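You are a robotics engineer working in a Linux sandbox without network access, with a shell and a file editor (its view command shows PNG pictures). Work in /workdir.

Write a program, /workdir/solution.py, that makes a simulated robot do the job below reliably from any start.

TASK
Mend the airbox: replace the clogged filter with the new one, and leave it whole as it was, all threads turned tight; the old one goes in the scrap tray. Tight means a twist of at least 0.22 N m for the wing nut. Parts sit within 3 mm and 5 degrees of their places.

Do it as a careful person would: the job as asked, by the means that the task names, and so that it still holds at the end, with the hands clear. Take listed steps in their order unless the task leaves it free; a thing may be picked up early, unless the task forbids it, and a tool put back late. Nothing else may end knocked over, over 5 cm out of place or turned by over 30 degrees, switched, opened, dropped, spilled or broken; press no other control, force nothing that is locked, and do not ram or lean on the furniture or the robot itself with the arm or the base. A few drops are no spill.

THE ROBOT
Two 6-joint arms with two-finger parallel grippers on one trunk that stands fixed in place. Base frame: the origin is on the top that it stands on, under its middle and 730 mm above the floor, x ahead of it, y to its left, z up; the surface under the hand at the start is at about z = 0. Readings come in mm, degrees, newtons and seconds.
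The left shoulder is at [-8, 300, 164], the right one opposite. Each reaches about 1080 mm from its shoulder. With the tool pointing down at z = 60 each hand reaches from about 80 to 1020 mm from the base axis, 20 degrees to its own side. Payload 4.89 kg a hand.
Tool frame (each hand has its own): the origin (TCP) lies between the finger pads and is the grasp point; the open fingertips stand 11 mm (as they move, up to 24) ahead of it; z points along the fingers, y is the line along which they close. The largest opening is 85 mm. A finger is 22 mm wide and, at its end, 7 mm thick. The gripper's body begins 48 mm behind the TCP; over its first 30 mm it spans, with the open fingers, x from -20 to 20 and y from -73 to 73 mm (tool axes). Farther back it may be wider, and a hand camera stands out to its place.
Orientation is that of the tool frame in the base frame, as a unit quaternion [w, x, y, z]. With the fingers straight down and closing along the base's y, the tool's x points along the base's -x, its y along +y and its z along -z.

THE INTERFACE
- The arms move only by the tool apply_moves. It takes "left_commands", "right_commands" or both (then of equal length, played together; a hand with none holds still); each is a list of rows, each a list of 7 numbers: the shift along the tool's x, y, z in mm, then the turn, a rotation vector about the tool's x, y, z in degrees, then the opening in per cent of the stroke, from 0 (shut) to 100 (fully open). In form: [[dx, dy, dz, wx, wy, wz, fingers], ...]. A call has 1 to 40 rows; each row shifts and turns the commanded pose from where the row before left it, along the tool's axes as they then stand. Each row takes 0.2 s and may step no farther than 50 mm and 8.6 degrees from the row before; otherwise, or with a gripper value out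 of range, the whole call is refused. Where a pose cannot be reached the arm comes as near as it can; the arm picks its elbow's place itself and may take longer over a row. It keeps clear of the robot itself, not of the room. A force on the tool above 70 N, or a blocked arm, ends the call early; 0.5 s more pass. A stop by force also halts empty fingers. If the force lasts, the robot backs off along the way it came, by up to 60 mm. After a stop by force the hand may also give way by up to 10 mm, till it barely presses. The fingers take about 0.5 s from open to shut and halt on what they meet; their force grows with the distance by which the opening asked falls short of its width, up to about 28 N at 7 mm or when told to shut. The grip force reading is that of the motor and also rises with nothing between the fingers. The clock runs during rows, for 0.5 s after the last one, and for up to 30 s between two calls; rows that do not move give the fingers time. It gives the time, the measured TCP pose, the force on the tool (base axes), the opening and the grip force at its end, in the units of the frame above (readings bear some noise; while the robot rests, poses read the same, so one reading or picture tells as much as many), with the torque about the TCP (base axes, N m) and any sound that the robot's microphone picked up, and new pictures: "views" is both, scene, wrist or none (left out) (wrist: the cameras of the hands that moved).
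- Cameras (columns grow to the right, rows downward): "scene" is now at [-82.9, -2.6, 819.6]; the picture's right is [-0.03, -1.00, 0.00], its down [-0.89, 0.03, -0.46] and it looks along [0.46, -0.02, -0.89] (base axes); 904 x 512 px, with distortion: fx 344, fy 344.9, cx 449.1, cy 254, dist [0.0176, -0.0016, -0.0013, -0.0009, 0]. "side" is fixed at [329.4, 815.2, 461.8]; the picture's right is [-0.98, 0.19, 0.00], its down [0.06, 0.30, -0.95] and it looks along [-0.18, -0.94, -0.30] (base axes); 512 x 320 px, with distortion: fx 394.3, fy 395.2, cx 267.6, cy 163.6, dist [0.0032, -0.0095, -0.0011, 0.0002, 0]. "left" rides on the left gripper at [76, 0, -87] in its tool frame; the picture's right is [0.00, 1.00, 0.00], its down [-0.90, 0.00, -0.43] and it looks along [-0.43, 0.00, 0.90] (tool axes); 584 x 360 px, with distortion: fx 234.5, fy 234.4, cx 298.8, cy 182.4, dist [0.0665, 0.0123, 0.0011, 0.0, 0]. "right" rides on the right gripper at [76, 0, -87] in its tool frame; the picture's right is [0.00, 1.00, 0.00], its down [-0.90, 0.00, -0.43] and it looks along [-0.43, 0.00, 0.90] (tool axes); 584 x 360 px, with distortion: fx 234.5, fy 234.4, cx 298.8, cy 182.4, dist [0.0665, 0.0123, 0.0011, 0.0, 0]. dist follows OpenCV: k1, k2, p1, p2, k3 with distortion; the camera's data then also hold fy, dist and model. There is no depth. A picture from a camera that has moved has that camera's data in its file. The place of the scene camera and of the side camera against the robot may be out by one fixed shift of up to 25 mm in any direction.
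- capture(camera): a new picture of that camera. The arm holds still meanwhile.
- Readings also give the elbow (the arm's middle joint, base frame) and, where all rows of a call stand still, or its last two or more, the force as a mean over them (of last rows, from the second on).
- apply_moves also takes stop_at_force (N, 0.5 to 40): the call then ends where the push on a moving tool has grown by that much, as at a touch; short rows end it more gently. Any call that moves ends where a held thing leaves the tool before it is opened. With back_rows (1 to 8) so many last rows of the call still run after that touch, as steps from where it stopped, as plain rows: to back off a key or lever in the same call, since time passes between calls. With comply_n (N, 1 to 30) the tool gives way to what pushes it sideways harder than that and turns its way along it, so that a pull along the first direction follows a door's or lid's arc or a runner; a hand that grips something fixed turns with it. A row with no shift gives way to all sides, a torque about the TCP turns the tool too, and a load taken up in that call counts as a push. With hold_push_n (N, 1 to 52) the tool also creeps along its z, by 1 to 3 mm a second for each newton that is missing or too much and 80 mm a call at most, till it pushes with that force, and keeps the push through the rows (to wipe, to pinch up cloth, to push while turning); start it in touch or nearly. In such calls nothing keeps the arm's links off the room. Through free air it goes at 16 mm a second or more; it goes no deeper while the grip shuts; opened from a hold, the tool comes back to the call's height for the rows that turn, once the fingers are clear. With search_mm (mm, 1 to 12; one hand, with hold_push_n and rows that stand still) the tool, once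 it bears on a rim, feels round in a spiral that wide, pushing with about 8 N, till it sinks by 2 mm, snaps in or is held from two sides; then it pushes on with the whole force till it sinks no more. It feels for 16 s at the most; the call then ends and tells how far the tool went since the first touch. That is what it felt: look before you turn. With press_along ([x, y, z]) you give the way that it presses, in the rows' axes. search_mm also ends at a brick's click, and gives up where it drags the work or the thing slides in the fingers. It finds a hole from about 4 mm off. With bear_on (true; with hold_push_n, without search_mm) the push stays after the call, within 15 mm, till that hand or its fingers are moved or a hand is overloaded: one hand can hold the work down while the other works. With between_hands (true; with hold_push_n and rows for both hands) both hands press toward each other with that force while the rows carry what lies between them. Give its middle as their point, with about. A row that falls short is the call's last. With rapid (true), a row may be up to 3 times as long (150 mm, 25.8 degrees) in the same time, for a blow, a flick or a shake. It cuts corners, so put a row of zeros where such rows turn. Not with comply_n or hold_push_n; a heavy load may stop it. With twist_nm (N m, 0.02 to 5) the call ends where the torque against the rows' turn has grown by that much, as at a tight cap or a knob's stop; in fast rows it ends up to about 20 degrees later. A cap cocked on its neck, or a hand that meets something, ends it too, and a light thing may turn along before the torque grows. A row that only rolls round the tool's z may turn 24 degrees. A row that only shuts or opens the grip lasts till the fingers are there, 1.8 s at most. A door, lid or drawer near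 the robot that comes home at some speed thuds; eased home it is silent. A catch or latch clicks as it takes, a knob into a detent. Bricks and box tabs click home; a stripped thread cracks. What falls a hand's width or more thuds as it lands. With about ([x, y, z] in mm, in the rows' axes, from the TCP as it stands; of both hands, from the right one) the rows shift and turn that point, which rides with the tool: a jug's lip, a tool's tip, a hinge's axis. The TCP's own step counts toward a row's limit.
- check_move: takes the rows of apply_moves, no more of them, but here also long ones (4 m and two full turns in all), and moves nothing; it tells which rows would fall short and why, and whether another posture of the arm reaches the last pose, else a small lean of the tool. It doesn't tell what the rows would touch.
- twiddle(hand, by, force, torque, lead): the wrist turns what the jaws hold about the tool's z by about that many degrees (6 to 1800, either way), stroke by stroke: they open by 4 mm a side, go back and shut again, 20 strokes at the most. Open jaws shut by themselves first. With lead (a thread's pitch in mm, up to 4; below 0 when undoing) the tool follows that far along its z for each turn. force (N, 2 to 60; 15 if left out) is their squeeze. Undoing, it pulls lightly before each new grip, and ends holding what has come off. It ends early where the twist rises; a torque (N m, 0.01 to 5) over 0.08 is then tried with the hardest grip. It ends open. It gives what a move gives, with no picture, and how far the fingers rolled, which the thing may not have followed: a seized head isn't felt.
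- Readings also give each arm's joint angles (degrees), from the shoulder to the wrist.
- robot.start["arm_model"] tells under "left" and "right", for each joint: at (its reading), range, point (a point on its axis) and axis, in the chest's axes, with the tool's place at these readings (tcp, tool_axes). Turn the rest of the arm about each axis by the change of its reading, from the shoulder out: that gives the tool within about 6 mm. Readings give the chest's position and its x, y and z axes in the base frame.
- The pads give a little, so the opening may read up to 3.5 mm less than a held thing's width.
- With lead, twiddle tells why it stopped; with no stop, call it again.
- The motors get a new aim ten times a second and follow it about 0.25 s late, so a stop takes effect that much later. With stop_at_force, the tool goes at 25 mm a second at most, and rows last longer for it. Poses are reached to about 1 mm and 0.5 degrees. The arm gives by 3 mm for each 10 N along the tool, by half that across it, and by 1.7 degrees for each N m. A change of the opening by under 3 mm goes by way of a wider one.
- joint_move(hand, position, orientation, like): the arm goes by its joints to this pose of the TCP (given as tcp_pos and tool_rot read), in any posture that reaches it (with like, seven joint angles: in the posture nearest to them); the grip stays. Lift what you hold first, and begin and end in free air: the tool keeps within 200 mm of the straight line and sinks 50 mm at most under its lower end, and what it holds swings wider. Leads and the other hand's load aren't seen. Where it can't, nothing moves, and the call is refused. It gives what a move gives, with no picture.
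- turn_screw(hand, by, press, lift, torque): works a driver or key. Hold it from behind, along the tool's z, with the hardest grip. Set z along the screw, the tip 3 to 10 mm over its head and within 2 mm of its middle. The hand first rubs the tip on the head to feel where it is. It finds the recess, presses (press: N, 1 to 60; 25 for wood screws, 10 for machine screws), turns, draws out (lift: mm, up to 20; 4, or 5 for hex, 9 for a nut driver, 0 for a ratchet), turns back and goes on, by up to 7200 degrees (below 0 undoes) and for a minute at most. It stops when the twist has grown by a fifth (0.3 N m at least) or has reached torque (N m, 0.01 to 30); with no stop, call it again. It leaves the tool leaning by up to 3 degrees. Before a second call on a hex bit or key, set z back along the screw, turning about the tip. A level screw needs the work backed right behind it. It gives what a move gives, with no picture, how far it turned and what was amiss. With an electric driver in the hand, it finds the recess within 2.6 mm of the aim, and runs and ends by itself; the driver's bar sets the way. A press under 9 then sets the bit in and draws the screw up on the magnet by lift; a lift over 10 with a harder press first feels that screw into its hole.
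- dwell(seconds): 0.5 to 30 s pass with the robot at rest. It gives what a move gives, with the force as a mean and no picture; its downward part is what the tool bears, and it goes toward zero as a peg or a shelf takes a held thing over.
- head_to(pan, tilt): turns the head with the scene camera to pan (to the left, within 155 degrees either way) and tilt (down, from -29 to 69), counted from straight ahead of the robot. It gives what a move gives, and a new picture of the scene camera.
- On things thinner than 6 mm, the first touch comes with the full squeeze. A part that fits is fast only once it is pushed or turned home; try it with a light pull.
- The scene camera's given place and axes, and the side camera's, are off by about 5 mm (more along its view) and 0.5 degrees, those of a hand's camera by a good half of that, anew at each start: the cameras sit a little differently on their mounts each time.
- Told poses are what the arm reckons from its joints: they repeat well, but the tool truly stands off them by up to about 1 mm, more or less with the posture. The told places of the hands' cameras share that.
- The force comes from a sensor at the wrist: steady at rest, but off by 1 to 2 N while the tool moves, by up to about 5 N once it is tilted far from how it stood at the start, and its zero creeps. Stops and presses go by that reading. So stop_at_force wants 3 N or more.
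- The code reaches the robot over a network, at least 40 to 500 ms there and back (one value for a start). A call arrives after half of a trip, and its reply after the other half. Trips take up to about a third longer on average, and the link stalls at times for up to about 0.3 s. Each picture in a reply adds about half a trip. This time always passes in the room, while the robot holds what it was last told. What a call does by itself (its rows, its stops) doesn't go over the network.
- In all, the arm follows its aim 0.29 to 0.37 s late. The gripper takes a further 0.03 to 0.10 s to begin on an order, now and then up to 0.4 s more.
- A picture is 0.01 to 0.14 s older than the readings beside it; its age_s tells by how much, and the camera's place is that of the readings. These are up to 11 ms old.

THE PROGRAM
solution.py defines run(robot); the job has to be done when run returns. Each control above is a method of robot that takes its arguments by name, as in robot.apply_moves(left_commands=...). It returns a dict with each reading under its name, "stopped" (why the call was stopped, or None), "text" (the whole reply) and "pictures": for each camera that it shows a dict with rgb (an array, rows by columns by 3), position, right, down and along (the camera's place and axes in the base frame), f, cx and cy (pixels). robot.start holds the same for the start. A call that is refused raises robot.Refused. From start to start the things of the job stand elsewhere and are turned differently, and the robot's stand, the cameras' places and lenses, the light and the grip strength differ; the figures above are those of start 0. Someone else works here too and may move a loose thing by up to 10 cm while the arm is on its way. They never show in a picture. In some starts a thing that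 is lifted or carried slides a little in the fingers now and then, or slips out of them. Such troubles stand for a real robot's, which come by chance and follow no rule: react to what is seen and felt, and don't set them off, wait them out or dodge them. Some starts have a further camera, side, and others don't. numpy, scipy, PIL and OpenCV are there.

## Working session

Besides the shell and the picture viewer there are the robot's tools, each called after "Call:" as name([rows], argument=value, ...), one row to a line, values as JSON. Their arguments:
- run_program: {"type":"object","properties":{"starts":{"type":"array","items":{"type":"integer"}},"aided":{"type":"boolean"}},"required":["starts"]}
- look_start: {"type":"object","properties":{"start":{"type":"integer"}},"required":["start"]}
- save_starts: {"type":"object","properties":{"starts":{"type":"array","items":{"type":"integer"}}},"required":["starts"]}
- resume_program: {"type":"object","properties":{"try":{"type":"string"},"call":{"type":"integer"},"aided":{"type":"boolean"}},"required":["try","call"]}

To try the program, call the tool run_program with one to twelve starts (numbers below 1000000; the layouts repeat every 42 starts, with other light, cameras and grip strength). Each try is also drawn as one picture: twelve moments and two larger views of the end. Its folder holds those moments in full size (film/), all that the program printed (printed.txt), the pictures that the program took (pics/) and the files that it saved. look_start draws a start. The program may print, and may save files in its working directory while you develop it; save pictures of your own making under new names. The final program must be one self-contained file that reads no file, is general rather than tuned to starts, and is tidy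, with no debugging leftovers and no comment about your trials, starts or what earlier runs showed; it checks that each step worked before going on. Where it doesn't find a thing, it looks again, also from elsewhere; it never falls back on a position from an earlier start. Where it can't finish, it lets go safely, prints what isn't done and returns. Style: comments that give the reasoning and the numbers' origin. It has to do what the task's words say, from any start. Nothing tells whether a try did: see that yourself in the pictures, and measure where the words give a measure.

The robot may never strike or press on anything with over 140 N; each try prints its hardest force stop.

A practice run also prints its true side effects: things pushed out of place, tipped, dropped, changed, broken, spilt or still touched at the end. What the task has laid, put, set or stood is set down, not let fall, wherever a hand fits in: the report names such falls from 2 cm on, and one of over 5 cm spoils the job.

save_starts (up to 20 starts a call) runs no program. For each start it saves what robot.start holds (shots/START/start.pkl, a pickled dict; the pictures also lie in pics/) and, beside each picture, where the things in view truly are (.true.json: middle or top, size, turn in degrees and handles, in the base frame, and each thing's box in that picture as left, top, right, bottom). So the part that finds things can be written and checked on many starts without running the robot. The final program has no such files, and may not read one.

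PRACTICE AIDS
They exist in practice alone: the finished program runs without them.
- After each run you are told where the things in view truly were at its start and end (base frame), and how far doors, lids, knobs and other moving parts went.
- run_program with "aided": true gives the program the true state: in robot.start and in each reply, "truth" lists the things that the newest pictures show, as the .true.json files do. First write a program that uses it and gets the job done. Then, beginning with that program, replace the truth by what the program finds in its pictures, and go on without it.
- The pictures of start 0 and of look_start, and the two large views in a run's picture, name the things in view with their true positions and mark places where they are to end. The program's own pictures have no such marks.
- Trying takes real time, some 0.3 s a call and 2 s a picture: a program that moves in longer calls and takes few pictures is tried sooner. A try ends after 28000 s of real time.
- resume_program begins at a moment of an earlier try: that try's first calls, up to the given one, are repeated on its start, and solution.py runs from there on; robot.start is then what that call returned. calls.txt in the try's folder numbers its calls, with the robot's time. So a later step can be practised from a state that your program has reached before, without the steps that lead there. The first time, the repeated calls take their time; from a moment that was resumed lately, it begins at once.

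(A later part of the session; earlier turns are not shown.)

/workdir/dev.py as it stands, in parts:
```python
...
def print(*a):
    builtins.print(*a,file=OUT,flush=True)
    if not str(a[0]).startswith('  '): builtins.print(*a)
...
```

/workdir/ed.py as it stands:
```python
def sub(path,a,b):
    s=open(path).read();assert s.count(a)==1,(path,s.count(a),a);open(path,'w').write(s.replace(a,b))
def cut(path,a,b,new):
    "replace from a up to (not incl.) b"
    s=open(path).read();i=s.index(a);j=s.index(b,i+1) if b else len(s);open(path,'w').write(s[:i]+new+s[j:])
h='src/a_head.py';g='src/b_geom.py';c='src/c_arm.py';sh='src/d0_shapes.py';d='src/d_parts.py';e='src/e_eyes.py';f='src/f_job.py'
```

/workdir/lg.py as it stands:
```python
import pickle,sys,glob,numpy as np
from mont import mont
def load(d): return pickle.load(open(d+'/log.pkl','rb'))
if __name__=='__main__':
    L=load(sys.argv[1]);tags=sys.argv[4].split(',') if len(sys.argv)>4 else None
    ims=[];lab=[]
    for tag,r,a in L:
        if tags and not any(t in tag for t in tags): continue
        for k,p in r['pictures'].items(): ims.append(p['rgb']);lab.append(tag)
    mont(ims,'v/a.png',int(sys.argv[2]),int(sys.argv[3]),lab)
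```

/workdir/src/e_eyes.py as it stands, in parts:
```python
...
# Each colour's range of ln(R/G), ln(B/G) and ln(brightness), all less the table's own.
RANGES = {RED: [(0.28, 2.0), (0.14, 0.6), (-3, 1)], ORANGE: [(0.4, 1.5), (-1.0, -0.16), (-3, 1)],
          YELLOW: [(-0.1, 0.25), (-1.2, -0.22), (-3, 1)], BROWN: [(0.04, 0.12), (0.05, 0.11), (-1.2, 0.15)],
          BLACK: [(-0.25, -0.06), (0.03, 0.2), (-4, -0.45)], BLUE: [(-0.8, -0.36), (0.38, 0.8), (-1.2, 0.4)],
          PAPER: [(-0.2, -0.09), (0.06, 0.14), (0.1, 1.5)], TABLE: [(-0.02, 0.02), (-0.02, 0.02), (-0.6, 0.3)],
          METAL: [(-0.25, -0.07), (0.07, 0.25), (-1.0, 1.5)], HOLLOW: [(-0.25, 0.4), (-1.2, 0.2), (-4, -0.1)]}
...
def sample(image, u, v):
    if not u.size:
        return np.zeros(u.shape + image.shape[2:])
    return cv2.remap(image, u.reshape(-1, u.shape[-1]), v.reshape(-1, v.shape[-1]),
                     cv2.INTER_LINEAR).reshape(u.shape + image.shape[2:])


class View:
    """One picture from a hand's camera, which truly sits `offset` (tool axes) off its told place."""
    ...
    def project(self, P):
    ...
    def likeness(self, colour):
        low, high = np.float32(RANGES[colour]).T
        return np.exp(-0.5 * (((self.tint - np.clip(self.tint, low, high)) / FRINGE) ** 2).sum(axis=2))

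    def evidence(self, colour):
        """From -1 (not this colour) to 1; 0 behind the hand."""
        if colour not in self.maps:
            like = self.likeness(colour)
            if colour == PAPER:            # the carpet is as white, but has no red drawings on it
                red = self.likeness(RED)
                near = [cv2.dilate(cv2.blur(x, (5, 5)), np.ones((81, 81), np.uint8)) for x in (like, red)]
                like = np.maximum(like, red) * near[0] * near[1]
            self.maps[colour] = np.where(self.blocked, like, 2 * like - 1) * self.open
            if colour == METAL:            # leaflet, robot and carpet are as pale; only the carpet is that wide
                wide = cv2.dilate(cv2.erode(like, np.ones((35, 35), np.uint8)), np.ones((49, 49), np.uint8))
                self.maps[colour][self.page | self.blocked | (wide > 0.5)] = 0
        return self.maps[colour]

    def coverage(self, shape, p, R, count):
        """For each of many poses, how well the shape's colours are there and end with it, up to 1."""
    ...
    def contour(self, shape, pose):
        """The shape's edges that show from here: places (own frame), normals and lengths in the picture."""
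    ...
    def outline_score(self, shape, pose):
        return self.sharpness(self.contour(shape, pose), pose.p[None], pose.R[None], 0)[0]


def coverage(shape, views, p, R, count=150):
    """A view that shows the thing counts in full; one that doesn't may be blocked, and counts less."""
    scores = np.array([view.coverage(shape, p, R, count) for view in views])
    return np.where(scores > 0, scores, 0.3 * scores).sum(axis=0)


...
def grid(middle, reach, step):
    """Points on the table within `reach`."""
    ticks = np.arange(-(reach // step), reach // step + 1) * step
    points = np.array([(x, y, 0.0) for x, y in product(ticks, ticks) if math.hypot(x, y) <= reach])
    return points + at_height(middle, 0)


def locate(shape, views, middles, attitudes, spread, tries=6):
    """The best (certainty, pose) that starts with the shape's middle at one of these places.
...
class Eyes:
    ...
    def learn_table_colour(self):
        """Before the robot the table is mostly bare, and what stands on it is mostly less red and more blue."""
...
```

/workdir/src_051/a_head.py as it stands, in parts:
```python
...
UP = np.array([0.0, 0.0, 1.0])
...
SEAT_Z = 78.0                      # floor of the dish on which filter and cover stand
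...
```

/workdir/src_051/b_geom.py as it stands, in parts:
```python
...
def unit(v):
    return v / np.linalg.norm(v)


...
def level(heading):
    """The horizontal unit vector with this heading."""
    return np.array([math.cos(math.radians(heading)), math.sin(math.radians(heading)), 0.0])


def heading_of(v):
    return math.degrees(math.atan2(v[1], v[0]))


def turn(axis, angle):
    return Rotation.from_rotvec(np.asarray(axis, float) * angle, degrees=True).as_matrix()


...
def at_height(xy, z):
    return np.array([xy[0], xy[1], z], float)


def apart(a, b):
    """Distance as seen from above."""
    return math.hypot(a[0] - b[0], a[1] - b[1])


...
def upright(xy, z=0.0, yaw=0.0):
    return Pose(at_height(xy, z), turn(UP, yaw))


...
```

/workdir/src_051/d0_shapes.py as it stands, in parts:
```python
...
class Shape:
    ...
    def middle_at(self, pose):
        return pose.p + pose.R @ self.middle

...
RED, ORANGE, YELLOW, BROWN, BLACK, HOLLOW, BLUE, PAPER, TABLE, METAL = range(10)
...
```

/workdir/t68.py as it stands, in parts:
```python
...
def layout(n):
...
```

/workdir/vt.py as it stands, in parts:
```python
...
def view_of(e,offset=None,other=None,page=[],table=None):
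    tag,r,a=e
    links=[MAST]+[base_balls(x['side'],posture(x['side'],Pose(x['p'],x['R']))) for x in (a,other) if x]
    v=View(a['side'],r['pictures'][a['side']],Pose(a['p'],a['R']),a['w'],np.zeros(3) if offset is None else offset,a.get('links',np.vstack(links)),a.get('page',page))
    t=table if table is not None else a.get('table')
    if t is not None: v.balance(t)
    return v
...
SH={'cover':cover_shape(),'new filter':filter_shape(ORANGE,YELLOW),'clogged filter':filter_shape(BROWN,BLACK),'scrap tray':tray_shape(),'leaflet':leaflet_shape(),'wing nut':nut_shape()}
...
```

```bash
cd /workdir && cat mont.py && cat > t74.py <<'E'
from vt import *
from t68 import layout
n=int(sys.argv[1]);what=sys.argv[2];N=int(sys.argv[3]) if len(sys.argv)>3 else 6
s=pickle.load(open(f'sv/{n}.pkl','rb'));L=s['L'];lay,leaf,new=layout(n)
EY.page=[];EY.table_tints={};EY.overview=[view_of(e) for e in L[:6]];EY.learn_table_colour();print(EY.table_tints)
EY.overview+=[view_of(e,table=EY.table_tints[e[2]['side']]) for e in L[6:10]]
shape,col,pose={'leaf':(SH['leaflet'],PAPER,leaf),'new':(SH['new filter'],YELLOW,new),'cover':(SH['cover'],RED,None)}[what]
if pose is None: pose=locate(shape,EY.overview[:6],grid((150,0),680,17),[(np.eye(3),SEAT_Z+shape.middle[2])],(8,8))[1]
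rows=[]
for i,v in enumerate(EY.overview[:N]):
    c=v.coverage(shape,pose.p[None],pose.R[None],300)[0];o=v.outline_score(shape,pose)
    u,w=v.project(pose.p+shape.spots@pose.R.T);ok=sample(v.open*~v.blocked,u[None],w[None])[0]>.99
    print(i,v.side,v.table,s['true'][i],'cov %.2f out %.2f'%(c,o),np.median(sample(v.tint,u[None],w[None])[0][ok],axis=0) if ok.any() else '')
    im=v.picture['rgb'][...,::-1].copy();E,a,b,k=v.contour(shape,pose);uu,tt=v.project(pose.p+E@pose.R.T)
    for x,y,kk in zip(uu,tt,k):
        if kk>0: cv2.circle(im,(int(x),int(y)),1,(0,255,0),-1)
    ev=cv2.cvtColor(np.uint8(127+127*v.evidence(col)),cv2.COLOR_GRAY2BGR);rows.append(cv2.resize(np.hstack([im,ev]),None,fx=.66,fy=.66))
cv2.imwrite('v/a.png',np.vstack([np.hstack(rows[i:i+2]) for i in range(0,N,2)]))
E
OMP_NUM_THREADS=1 python3 t74.py 2034 leaf
```

```text
import sys
from PIL import Image, ImageDraw
def mont(files,out,cols,w=None,labels=None):
    ims=[Image.open(f).convert('RGB') if isinstance(f,str) else Image.fromarray(f) if hasattr(f,"shape") else f for f in files]
    if w: ims=[i.resize((w,int(i.height*w/i.width)),Image.LANCZOS) for i in ims]
    W=max(i.width for i in ims);H=max(i.height for i in ims)
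    rows=(len(ims)+cols-1)//cols
    M=Image.new('RGB',(W*cols,H*rows))
    for k,i in enumerate(ims):
        M.paste(i,((k%cols)*W,(k//cols)*H))
        ImageDraw.Draw(M).text(((k%cols)*W+3,(k//cols)*H+3),labels[k] if labels else (files[k][-34:] if isinstance(files[k],str) else str(k)),fill=(255,255,0))
    M.save(out)
if __name__=='__main__':
    mont(sys.argv[4:],sys.argv[1],int(sys.argv[2]),int(sys.argv[3]) or None)
{'left': array([ 0.17, -0.17], dtype=float32), 'right': array([ 0.16, -0.14], dtype=float32)}
0 left [ 0.18 -0.19  4.78] [ 0.18 -0.19  4.72] cov 0.00 out 0.00 
1 right [ 0.17 -0.17  4.64] [ 0.17 -0.17  4.65] cov 0.00 out 0.00 
2 left [ 0.16 -0.17  4.98] [ 0.15 -0.17  5.  ] cov 0.14 out 2.72 [-0.15  0.14  0.56]
3 left [ 0.17 -0.19  4.93] [ 0.17 -0.18  4.92] cov -0.01 out 2.58 [-0.17  0.15  0.6 ]
4 right [ 0.17 -0.18  4.65] [ 0.18 -0.19  4.69] cov -0.00 out 2.33 [-0.17  0.18  0.79]
5 right [ 0.16 -0.16  4.68] [ 0.16 -0.16  4.72] cov 0.16 out 2.41 [-0.16  0.15  0.84]
```

View /workdir/v/a.png

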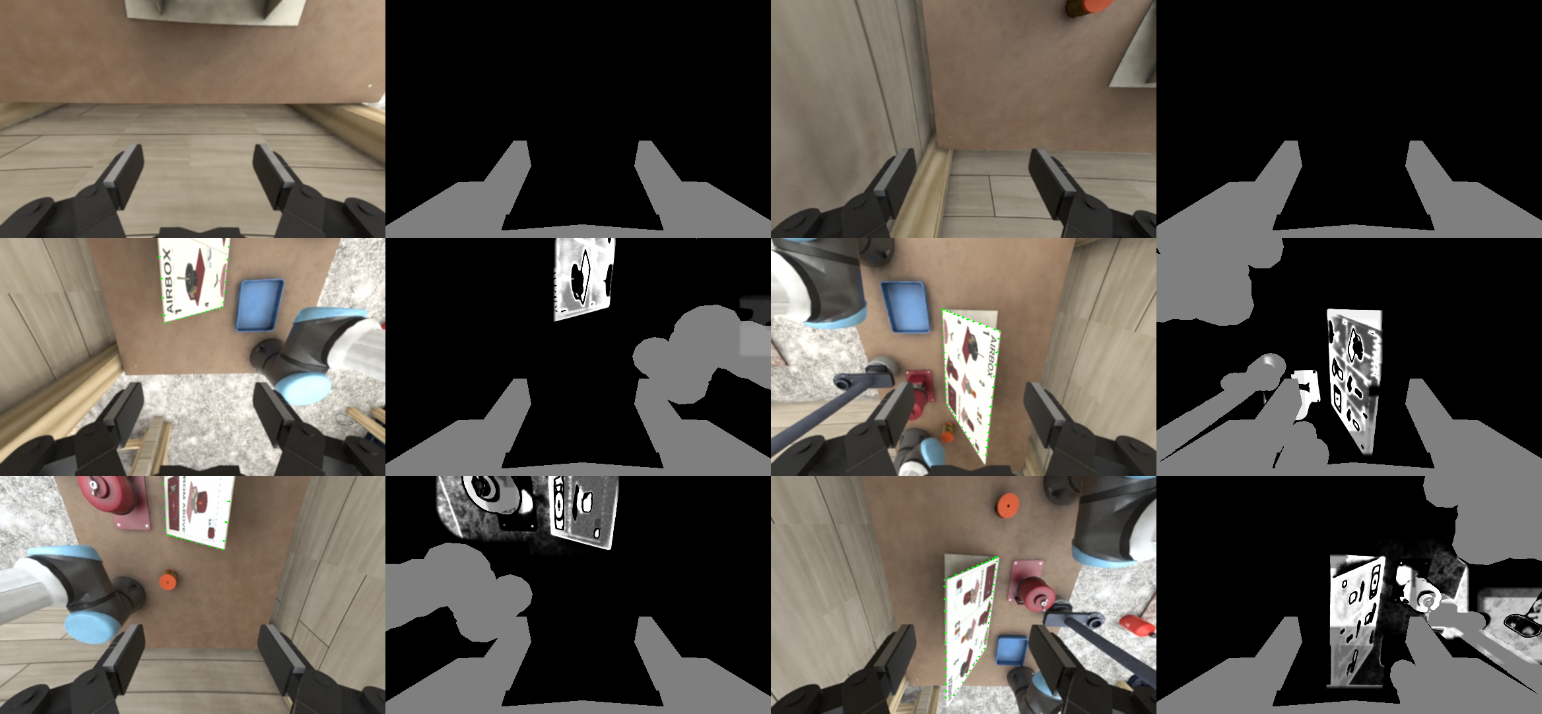

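```bash
cd /workdir && cat > t75.py <<'E'
from vt import *
from t68 import layout
out=[]
for n in sorted(int(f[3:-4]) for f in glob.glob('sv/*.pkl')):
    s=pickle.load(open(f'sv/{n}.pkl','rb'));L=s['L'];lay,leaf,new=layout(n)
    if leaf is None: continue
    EY.page=[];EY.table_tints={};EY.overview=[view_of(e) for e in L[:6]];EY.learn_table_colour()
    shape=SH['leaflet']
    for v in EY.overview[2:]:
        if shape.normals[0]@leaf.R.T@unit(v.position-shape.middle_at(leaf))<.2: continue
        u,w=v.project(leaf.p+shape.spots@leaf.R.T);ok=sample(v.open*~v.blocked,u[None],w[None])[0]>.99
        if ok.sum()<40: continue
        t=sample(v.tint,u[None],w[None])[0][ok];t=t[t[:,2]>=np.median(t[:,2])];out.append([n,*np.median(t,axis=0),*v.table])
out=np.array(out);print(len(out));np.set_printoptions(precision=3)
for q in (0,1,5,25,50,75,95,99,100): print(q,np.percentile(out[:,1:],q,axis=0))
E
OMP_NUM_THREADS=1 python3 t75.py; OMP_NUM_THREADS=1 python3 t74.py 41 new 10
```

```text
0
{'left': array([ 0.09, -0.13], dtype=float32), 'right': array([ 0.19, -0.19], dtype=float32)}
0 left [ 0.1  -0.14  4.72] [ 0.1  -0.14  4.65] cov 0.00 out 0.00 
1 right [ 0.18 -0.2   4.64] [ 0.18 -0.2   4.64] cov 0.00 out 0.00 
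2 left [ 0.08 -0.12  4.71] [ 0.08 -0.12  4.82] cov 0.00 out 0.00 
3 left [ 0.09 -0.13  4.73] [ 0.08 -0.11  4.86] cov 0.00 out 0.00 
4 right [ 0.19 -0.21  4.58] [ 0.19 -0.2   4.62] cov 0.07 out 0.35 [ 0.37 -0.16  0.07]
5 right [ 0.19 -0.2   4.59] [ 0.18 -0.18  4.71] cov -0.12 out 0.40 [ 0.44 -0.26  0.33]
6 left [ 0.11 -0.15  4.59] [ 0.11 -0.14  4.74] cov 0.29 out 0.90 [ 0.58 -0.31  0.12]
7 left [ 0.11 -0.16  4.76] [ 0.11 -0.15  4.87] cov -0.40 out 1.14 [ 0.37 -0.11  0.27]
8 left [ 0.11 -0.17  4.67] [ 0.11 -0.15  4.76] cov -0.15 out 1.01 [ 0.37 -0.13  0.24]
9 left [ 0.1  -0.15  4.67] [ 0.11 -0.15  4.78] cov -0.27 out 0.49 [0.58 0.01 0.14]Traceback (most recent call last):
  File "/workdir/t75.py", line 15, in <module>
    for q in (0,1,5,25,50,75,95,99,100): print(q,np.percentile(out[:,1:],q,axis=0))
                                                               ~~~^^^^^^
IndexError: too many indices for array: array is 1-dimensional, but 2 were indexed
```

View /workdir/v/a.png

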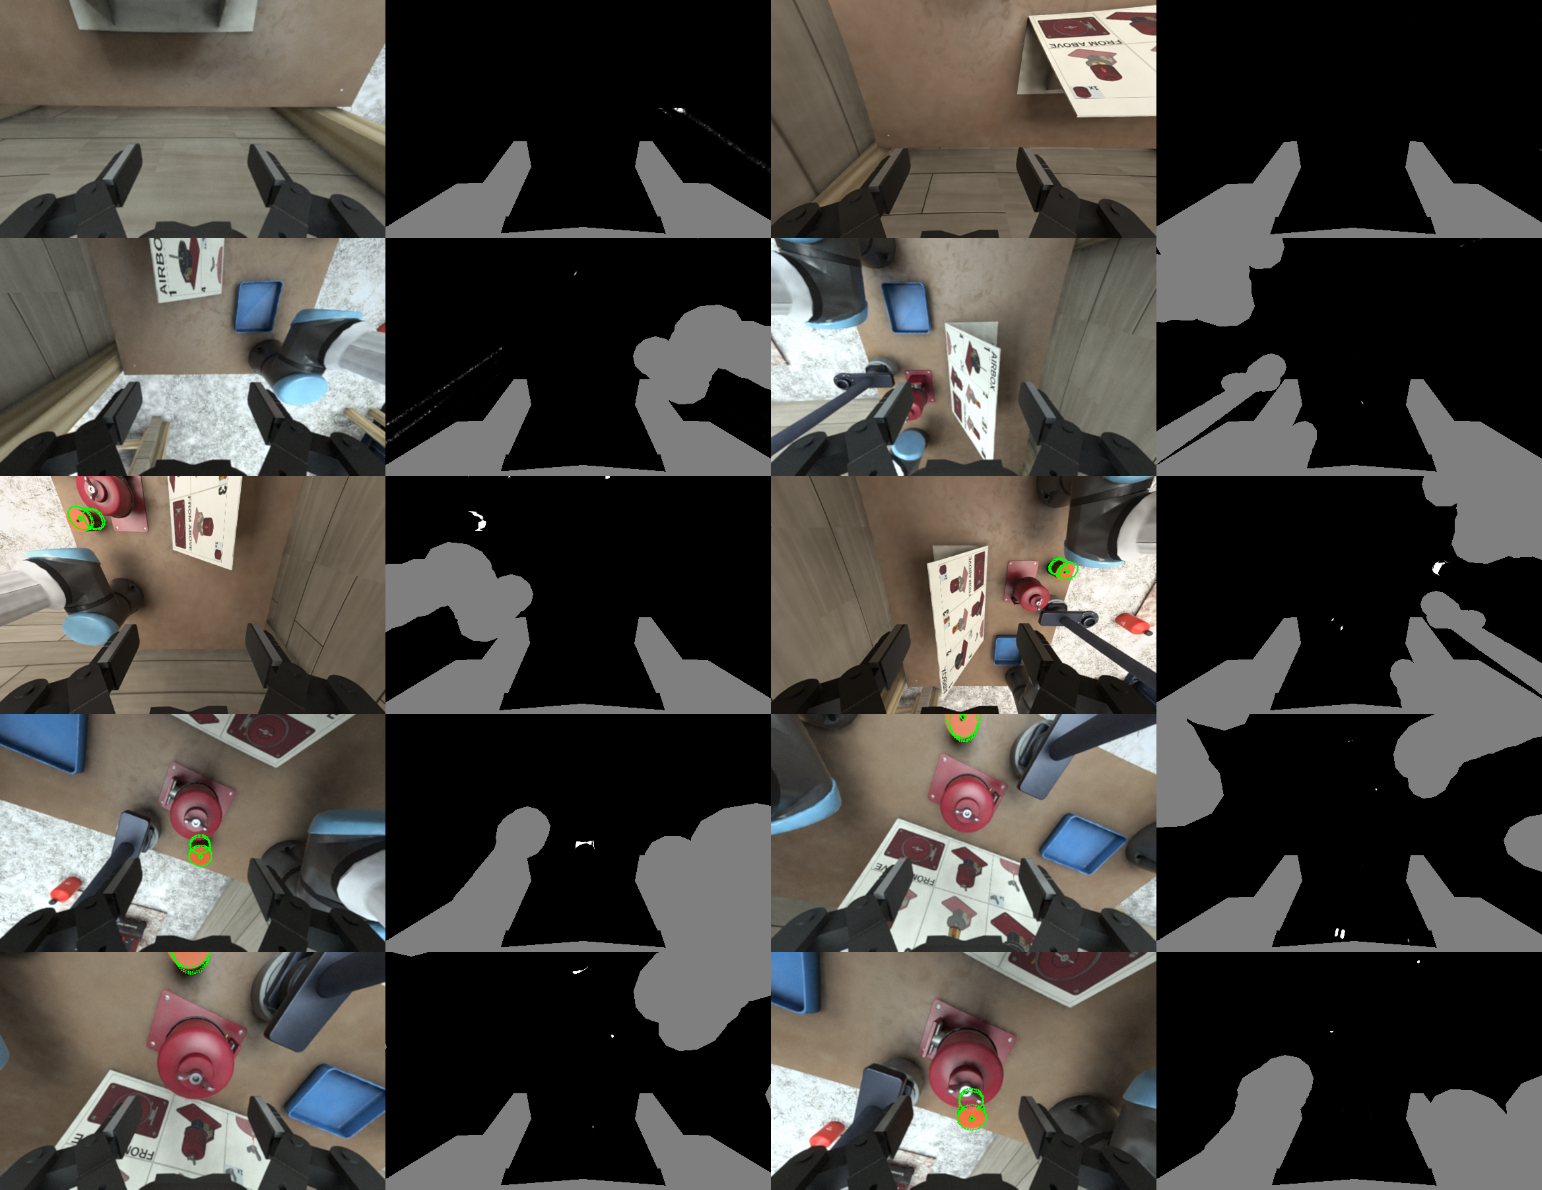

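```bash
cd /workdir && sed -n 1,111p src/d0_shapes.py | grep -n "def leaflet_shape" -A12; cat > t75.py <<'E'
from vt import *
from t68 import layout
import json
out={k:[] for k in('paper','orange','yellow','red','blue')}
def truth(n):
    T={}
    for f in glob.glob(f'shots/{n%42}/pics/*.true.json'):
        d=json.load(open(f))
        for t in (d if isinstance(d,list) else d.get('things',d.get('truth'))): T.setdefault(t['name'],t)
    return T
for n in sorted(int(f[3:-4]) for f in glob.glob('sv/*.pkl')):
    s=pickle.load(open(f'sv/{n}.pkl','rb'));L=s['L'];lay,leaf,new=layout(n);T=truth(n)
    EY.page=[];EY.table_tints={};EY.overview=[view_of(e) for e in L[:6]];EY.learn_table_colour()
    V=EY.overview+[view_of(e,table=EY.table_tints[e[2]['side']]) for e in L[6:10]]
    for i,v in enumerate(V):
        def take(P):
            u,w=v.project(P);ok=sample(v.open*~v.blocked,u[None],w[None])[0]>.99
            return sample(v.tint,u[None],w[None])[0][ok] if ok.mean()>.3 else None
        hid=[]
        if leaf is not None:
            shape=SH['leaflet'];d=(v.position-shape.middle_at(leaf))@leaf.R
            nrm=shape.normals[np.argmax(shape.normals[:,2])]
            t=take(leaf.p+shape.spots@leaf.R.T)
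            if t is not None and nrm@unit(d)>.25 and 2<=i<6: t=t[t[:,2]>=np.median(t[:,2])];out['paper'].append([n,i,*np.median(t,axis=0),*v.table])
        if new is not None:
            t=take(new.p+np.array([r*level(h)+66*UP for r in(10,15,20) for h in range(0,360,30)]))
            if t is not None and np.median(t[:,0])>.15 and np.median(t[:,1])<.1: out['orange'].append([n,i,*np.median(t,axis=0),*v.table])
            d=v.position-new.p
            if np.hypot(*d[:2])>.5*d[2] and t is not None and np.median(t[:,0])>.15 and np.median(t[:,1])<.1:
                t=take(new.p+np.array([27*level(heading_of(d)+h)+z*UP for z in(20,30,40) for h in range(-40,41,10)]))
                if t is not None: out['yellow'].append([n,i,*np.median(t,axis=0),*v.table])
        if 'airbox cover' in T:
            c=np.array(T['airbox cover']['centre']);t=take(np.array([at_height(c,145)+r*level(h) for r in(28,32) for h in range(0,360,15)]))
            if t is not None and np.median(t[:,0])>.1: out['red'].append([n,i,*np.median(t,axis=0),*v.table])
np.set_printoptions(precision=3)
for k,o in out.items():
    if not o: continue
    o=np.array(o);print(k,len(o))
    for q in (0,1,5,25,50,75,95,99,100): print(' ',q,np.percentile(o[:,2:],q,axis=0))
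pickle.dump(out,open('cols.pkl','wb'))
E
OMP_NUM_THREADS=1 python3 t75.py
```

```text
106:def leaflet_shape():
107-    x, y, z = np.array(LEAFLET_SIZE) / [2, 2, 1]
108-    back = LEAFLET_RUN - y
109-    return Shape(slab([(-x, -y, 0), (x, -y, 0), (x, back, z), (-x, back, z)], [0, -2.6, 1.5], PAPER, 30))
110-
111-
paper 248
  0 [-0.229  0.066  0.525  0.043 -0.257  4.37 ]
  1 [-0.205  0.075  0.552  0.072 -0.251  4.423]
  5 [-0.189  0.081  0.598  0.108 -0.227  4.49 ]
  25 [-0.166  0.094  0.657  0.154 -0.177  4.589]
  50 [-0.156  0.104  0.707  0.175 -0.151  4.652]
  75 [-0.149  0.114  0.784  0.203 -0.124  4.726]
  95 [-0.141  0.144  0.882  0.242 -0.088  4.836]
  99 [-0.133  0.173  0.926  0.288 -0.061  4.946]
  100 [-0.128  0.21   0.962  0.352 -0.05   4.979]
orange 572
  0 [ 0.263 -0.494 -0.975  0.051 -0.26   4.32 ]
  1 [ 0.396 -0.445 -0.701  0.076 -0.251  4.351]
  5 [ 0.521 -0.405 -0.467  0.109 -0.227  4.461]
  25 [ 0.591 -0.35  -0.131  0.16  -0.182  4.555]
  50 [ 0.633 -0.304 -0.006  0.183 -0.159  4.631]
  75 [ 0.66  -0.235  0.08   0.21  -0.13   4.702]
  95 [ 0.694 -0.172  0.239  0.243 -0.093  4.816]
  99 [ 0.715 -0.075  0.355  0.287 -0.063  4.921]
  100 [ 0.752  0.073  0.455  0.352 -0.057  5.058]
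yellow 289
  0 [-0.003 -0.735 -1.628  0.051 -0.257  4.32 ]
  1 [ 0.003 -0.681 -1.524  0.095 -0.246  4.375]
  5 [ 0.007 -0.65  -1.402  0.114 -0.228  4.469]
  25 [ 0.026 -0.537 -1.087  0.163 -0.184  4.561]
  50 [ 0.067 -0.463 -0.835  0.185 -0.162  4.631]
  75 [ 0.153 -0.41  -0.572  0.21  -0.132  4.714]
  95 [ 0.327 -0.058 -0.348  0.243 -0.098  4.839]
  99 [ 0.673  0.254 -0.068  0.275 -0.061  4.954]
  100 [ 0.686  0.306  0.077  0.293 -0.057  5.058]
red 663
  0 [ 0.262  0.164 -0.71   0.05  -0.26   4.32 ]
  1 [ 0.274  0.195 -0.456  0.072 -0.25   4.351]
  5 [ 0.301  0.209 -0.407  0.109 -0.226  4.457]
  25 [ 0.402  0.234 -0.224  0.16  -0.184  4.56 ]
  50 [ 0.512  0.256 -0.149  0.185 -0.159  4.634]
  75 [ 0.598  0.285 -0.026  0.211 -0.131  4.706]
  95 [ 0.759  0.321  0.28   0.244 -0.093  4.811]
  99 [ 0.796  0.339  0.343  0.281 -0.062  4.869]
  100 [ 0.827  0.348  0.423  0.352 -0.05   4.954]
```

```bash
cd /workdir && cp o0.txt o0_old.txt && cp o1.txt o1_old.txt && python3 - <<'E'
from ed import *
sub(e,"RED: [(0.28, 2.0), (0.14, 0.6), (-3, 1)], ORANGE: [(0.4, 1.5), (-1.0, -0.16), (-3, 1)]","RED: [(0.26, 2.0), (0.14, 0.6), (-3, 1)], ORANGE: [(0.34, 1.5), (-1.0, -0.09), (-3, 1)]")
sub(e,"PAPER: [(-0.2, -0.09), (0.06, 0.14), (0.1, 1.5)]","PAPER: [(-0.21, -0.1), (0.06, 0.19), (0.1, 1.5)]")
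E
(OMP_NUM_THREADS=1 timeout 570 python3 t73.py 0 2 > o0.txt 2>&1 &) ; OMP_NUM_THREADS=1 timeout 570 python3 t73.py 1 2 > o1.txt 2>&1; sleep 5; cat o0.txt o1.txt | sort -n | grep -E '!!| B '; cat o0.txt o1.txt | awk '$2!="B"{split($8,a,"/");print a[1]}' | sort -n | head -8 | xargs; cat o0.txt o1.txt | wc -l
```

```text
3 B cover 1.56/3 tray 2.69/5 leaf 0.25/nan new 4.99/2 table [ 70  20  20 110]
23 B cover 1.73/2 tray 2.95/2 leaf 0.74/nan new 2.77/1 table [190  10  10  60]
37 C cover 1.27/9!! tray 3.34/1 leaf 2.74/nan new 3.70/3 table [160   0   3  10]
39 B cover 1.40/7 tray 2.51/8 leaf 0.61/nan new 3.48/3 table [110  10  10  20]
70 B cover 1.78/3 tray 3.37/3 leaf 0.57/nan new 4.51/2 table [120  20  10  40]
81 B cover 1.65/5 tray 3.16/2 leaf 0.72/nan new 6.06/2 table [90 10 10 50]
107 B cover 1.15/3 tray 2.89/1 leaf 0.30/nan new 1.87/4 table [170  10  10  50]
111 A cover 1.49/1 tray 2.30/8 leaf 1.66/2!! new 4.80/1 table [ 20  10 -20  10]
112 B cover 1.63/4 tray 3.03/4 leaf 0.73/nan new 4.59/1 table [160  20  10  60]
2002 B cover 1.71/2 tray 3.41/3 leaf 0.41/nan new 4.18/3 table [200  10  10  70]
2013 B cover 1.40/4 tray 3.97/3 leaf 0.42/nan new 7.25/2 table [110  10  10  60]
2019 B cover 1.46/4 tray 2.57/2 leaf 0.84/nan new 5.19/5 table [ 70  10  10 140]
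2036 A cover 0.95/2 tray 2.53/1 leaf 1.30/4!! new 2.97/4 table [ 10  10 -20  10]
2039 B cover 1.86/3 tray 3.24/2 leaf 0.79/nan new 3.33/1 table [70 10 10 90]
2042 A cover 1.74/1 tray 3.10/2 leaf 0.72/102!! new 2.14/2 table [ 20  10 -20  10]
2044 B cover 1.25/5 tray 3.07/1 leaf 0.47/nan new 4.39/1 table [110  10  10  90]
2050 A cover 1.34/3 tray 2.04/3 leaf 3.28/2 new 2.14/7!! table [ 20   0 -20  20]
0.72 1.30 1.66 1.75 1.83 1.88 1.95 1.98
94
```

```bash
cd /workdir && OMP_NUM_THREADS=1 python3 t74.py 2042 leaf && cp v/a.png v/b.png && OMP_NUM_THREADS=1 python3 t74.py 2036 leaf
```

```text
{'left': array([ 0.17, -0.16], dtype=float32), 'right': array([ 0.21, -0.17], dtype=float32)}
0 left [ 0.17 -0.16  4.65] [ 0.17 -0.16  4.8 ] cov -0.07 out 2.27 [-0.17  0.13  0.74]
1 right [ 0.21 -0.17  4.63] [ 0.2  -0.16  4.71] cov 0.00 out 0.00 
2 left [ 0.16 -0.15  4.96] [ 0.15 -0.15  4.97] cov 0.00 out 0.00 
3 left [ 0.17 -0.16  4.82] [ 0.17 -0.16  4.84] cov 0.35 out 2.82 [-0.14  0.12  0.53]
4 right [ 0.21 -0.17  4.7 ] [ 0.22 -0.16  4.83] cov 0.21 out 2.86 [-0.17  0.13  0.78]
5 right [ 0.2  -0.17  4.56] [ 0.21 -0.16  4.78] cov 0.40 out 2.65 [-0.15  0.11  0.7 ]
{'left': array([ 0.2 , -0.17], dtype=float32), 'right': array([ 0.23, -0.17], dtype=float32)}
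0 left [ 0.2  -0.16  4.75] [ 0.2  -0.16  4.81] cov 0.09 out 1.56 [-0.15  0.09  0.54]
1 right [ 0.22 -0.16  4.72] [ 0.21 -0.15  4.81] cov -0.02 out 1.83 [-0.21  0.12  0.82]
2 left [ 0.19 -0.16  4.78] [ 0.18 -0.15  4.81] cov -0.02 out 0.20 [-0.14  0.09  0.57]
3 left [ 0.2  -0.17  4.61] [ 0.21 -0.17  4.6 ] cov 0.33 out 2.22 [-0.15  0.1   0.54]
4 right [ 0.23 -0.18  4.73] [ 0.23 -0.17  4.75] cov 0.14 out 1.08 [-0.17  0.12  0.71]
5 right [ 0.21 -0.16  4.74] [ 0.21 -0.16  4.9 ] cov 0.43 out 0.71 [-0.15  0.1   0.6 ]
```

View /workdir/v/b.png

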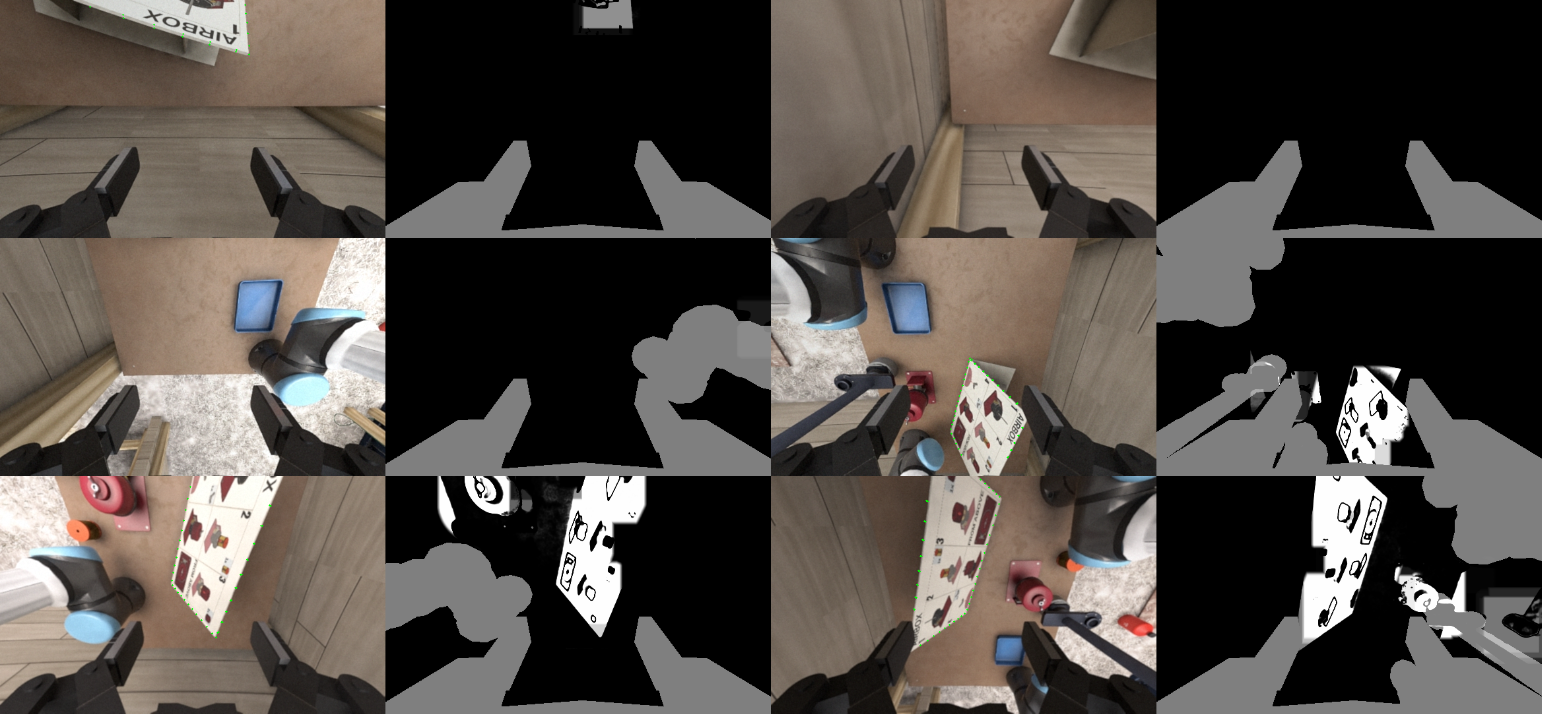

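View /workdir/v/a.png

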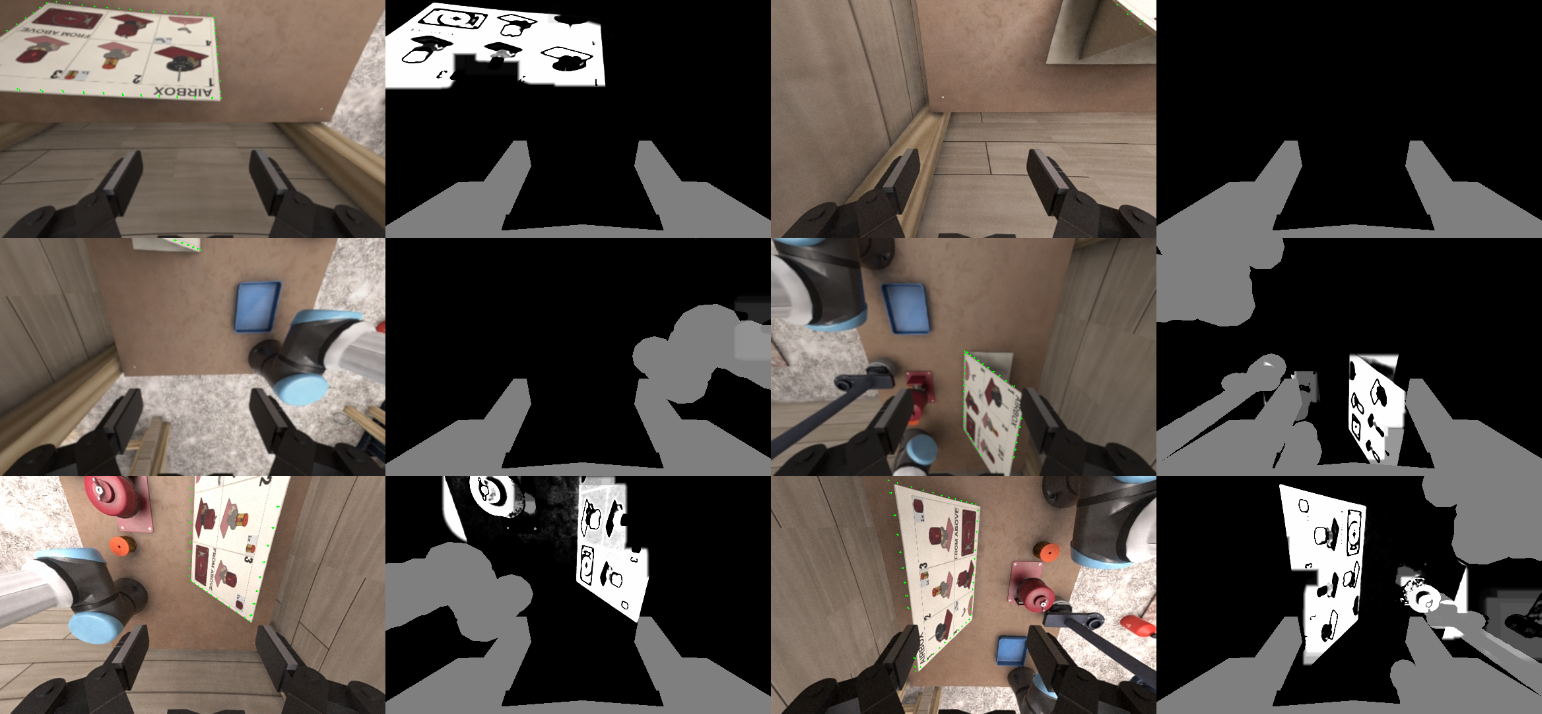

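```bash
cd /workdir && cat > t76.py <<'E'
from vt import *
from t68 import layout
k=int(sys.argv[1]);VAR=eval(sys.argv[2])
old=View.evidence
def ev(self,colour):
    if colour==PAPER and colour not in self.maps:
        like=self.likeness(colour);red=self.likeness(RED)
        near=[cv2.dilate(cv2.blur(x,(5,5)),np.ones((r,r),np.uint8)) for x,r in((like,CFG[0]),(red,CFG[1]))]
        like=cv2.morphologyEx(np.maximum(like,red)*near[0]*near[1],cv2.MORPH_CLOSE,np.ones((CFG[2],)*2,np.uint8))
        self.maps[colour]=np.where(self.blocked,like,2*like-1)*self.open
    return old(self,colour)
View.evidence=ev;res={}
for n in sorted(int(f[3:-4]) for f in glob.glob('sv/*.pkl'))[k::2]:
    s=pickle.load(open(f'sv/{n}.pkl','rb'));L=s['L'];lay,leaf,new=layout(n)
    if n%42==37: leaf=upright((171,-90))
    EY.page=[];EY.table_tints={};EY.overview=[view_of(e) for e in L[:6]];EY.learn_table_colour();shape=SH['leaflet']
    for CFG in VAR:
        for v in EY.overview: v.maps={}
        sure,p=locate(shape,EY.overview,grid((150,0),680,40),[(turn(UP,y),shape.middle[2]) for y in range(0,360,20)],(20,20,0,0,0,9.4))
        res[n,CFG]=(lay,sure,apart(p.p,leaf.p) if leaf is not None and n%42!=37 else 0,p.p[:2],heading_of(p.R[:,0]))
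pickle.dump(res,open(f'res{k}.pkl','wb'))
E
cat > t77.py <<'E'
import pickle,numpy as np
R={**pickle.load(open('res0.pkl','rb')),**pickle.load(open('res1.pkl','rb'))}
for cfg in sorted({c for n,c in R}):
    A=sorted((round(r[1],2),n,round(r[2])) for (n,c),r in R.items() if c==cfg and r[0]!='B')
    B=sorted((round(r[1],2),n,r[3].round().tolist(),round(r[4])) for (n,c),r in R.items() if c==cfg and r[0]=='B')
    print(cfg,'low',A[:4],'median',A[len(A)//2][0],'far',[a for a in A if a[2]>15],'\n    B',B[-3:])
E
V="[(81,141,21),(41,141,21),(41,181,31),(81,81,21)]"; (OMP_NUM_THREADS=1 timeout 575 python3 t76.py 0 "$V" > o0.txt 2>&1 &) ; OMP_NUM_THREADS=1 timeout 570 python3 t76.py 1 "$V"; sleep 8; python3 t77.py
```

```text
Traceback (most recent call last):
  File "/workdir/t77.py", line 2, in <module>
    R={**pickle.load(open('res0.pkl','rb')),**pickle.load(open('res1.pkl','rb'))}
                     ~~~~^^^^^^^^^^^^^^^^^
FileNotFoundError: [Errno 2] No such file or directory: 'res0.pkl'
```

```bash
cd /workdir && sleep 20; cat o0.txt; ls -la res*.pkl; ps aux | grep t76 | head -3
```

```text
-rw-r--r-- 1 agent agent 18185 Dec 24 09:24 res0.pkl
-rw-r--r-- 1 agent agent 17748 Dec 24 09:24 res1.pkl
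agent    13580  0.0  0.0   4320  2684 ?        S    09:25   0:00 grep t76
```

```bash
cd /workdir && python3 t77.py
```

```text
(41, 141, 21) low [(np.float64(3.41), 2053, 0), (np.float64(3.47), 41, 6), (np.float64(3.67), 2036, 4), (np.float64(3.68), 111, 2)] median 6.2 far [] 
    B [(np.float64(1.67), 2044, [-193.0, 75.0], 91), (np.float64(1.82), 112, [-190.0, 74.0], 91), (np.float64(1.93), 2039, [-177.0, 82.0], 89)]
(41, 181, 31) low [(np.float64(3.51), 2053, 0), (np.float64(3.62), 41, 4), (np.float64(3.9), 111, 1), (np.float64(3.97), 2036, 4)] median 6.27 far [] 
    B [(np.float64(1.68), 23, [-175.0, 80.0], 90), (np.float64(1.77), 112, [-189.0, 74.0], 92), (np.float64(1.87), 2019, [-177.0, 150.0], 92)]
(81, 81, 21) low [(np.float64(2.21), 2036, 4), (np.float64(2.68), 111, 2), (np.float64(2.9), 2053, 0), (np.float64(3.09), 41, 6)] median 4.68 far [] 
    B [(np.float64(1.2), 2019, [-177.0, 151.0], 92), (np.float64(1.23), 112, [-190.0, 74.0], 91), (np.float64(1.36), 2039, [-177.0, 82.0], 89)]
(81, 141, 21) low [(np.float64(3.39), 2053, 0), (np.float64(3.47), 41, 6), (np.float64(3.67), 2036, 4), (np.float64(3.68), 111, 2)] median 6.2 far [] 
    B [(np.float64(1.66), 2044, [-193.0, 75.0], 91), (np.float64(1.82), 112, [-190.0, 74.0], 91), (np.float64(1.93), 2039, [-177.0, 82.0], 89)]
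```

```bash
cd /workdir && python3 - <<'E'
from ed import *
cut(e,"                near = [cv2.dilate(cv2.blur(x, (5, 5))","            self.maps[colour] = np.where",'''                near = [cv2.dilate(cv2.blur(x, (5, 5)), np.ones((n, n), np.uint8)) for x, n in ((like, 41), (red, 141))]
                like = cv2.morphologyEx(np.maximum(like, red) * near[0] * near[1], cv2.MORPH_CLOSE,
                                        np.ones((21, 21), np.uint8))       # over the drawings' other colours
''')
import pickle
R={**pickle.load(open('res0.pkl','rb')),**pickle.load(open('res1.pkl','rb'))}
for (n,c),r in sorted(R.items()):
    if c==(41,141,21) and (r[0]=='B' or n%42==37): print(n,n%42,round(r[1],2),r[3].round(),round(r[4]))
E
sed -i "s/^if pose is None: pose=locate.*/if pose is None and what=='leaf': pose=locate(shape,EY.overview[:6],grid((150,0),680,40),[(turn(UP,y),shape.middle[2]) for y in range(0,360,20)],(20,20,0,0,0,9.4))[1]\nif pose is None: pose=locate(shape,EY.overview[:6],grid((150,0),680,17),[(np.eye(3),SEAT_Z+shape.middle[2])],(8,8))[1]/" t74.py; OMP_NUM_THREADS=1 python3 t74.py 2039 leaf 10 | cut -c1-90
```

```text
3 3 0.55 [-230.  250.] 103
23 23 1.62 [-175.   81.] 90
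37 37 4.23 [173.  70.] 90
39 39 0.89 [-196.  115.] 73
70 28 1.26 [-191.   70.] 92
79 37 4.72 [173.  69.] 90
81 39 1.5 [-176.   99.] 82
107 23 1.62 [-181.   80.] 91
112 28 1.82 [-190.   74.] 91
121 37 5.03 [172.  72.] 90
2002 28 1.5 [-196.   77.] 91
2011 37 4.16 [172.  70.] 91
2013 39 1.33 [-176.  101.] 82
2019 3 0.5 [-193.  231.] 106
2039 23 1.93 [-177.   82.] 89
2044 28 1.67 [-193.   75.] 91
2053 37 3.41 [176.  70.] 89
{'left': array([ 0.17, -0.16], dtype=float32), 'right': array([ 0.2 , -0.18], dtype=float3
0 left [ 0.14 -0.14  4.66] [ 0.14 -0.13  4.72] cov 0.00 out 0.00 
1 right [ 0.19 -0.17  4.87] [ 0.19 -0.16  4.9 ] cov 0.00 out 0.00 
2 right [ 0.19 -0.17  4.62] [ 0.18 -0.16  4.75] cov -0.01 out 2.50 [-0.15  0.1   0.45]
3 right [ 0.2  -0.18  4.58] [ 0.2  -0.17  4.64] cov 0.54 out 2.43 [-0.16  0.12  0.51]
4 left [ 0.16 -0.15  4.54] [ 0.16 -0.15  4.53] cov 0.21 out 1.22 [ 0.05  0.14 -0.11]
5 left [ 0.15 -0.14  4.73] [ 0.15 -0.14  4.81] cov 0.51 out 0.73 [-0.15  0.11  0.41]
6 right [ 0.2  -0.18  4.58] [ 0.2  -0.16  4.6 ] cov 0.39 out 1.88 [-0.16  0.12  0.47]
7 right [ 0.2  -0.18  4.5 ] [ 0.19 -0.16  4.56] cov 0.00 out -0.21 
8 right [ 0.2  -0.18  4.57] [ 0.2  -0.16  4.6 ] cov 0.00 out 0.00 
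9 right [ 0.2  -0.18  4.59] [ 0.2  -0.17  4.54] cov 0.14 out 1.40 [-0.16  0.12  0.44]
```

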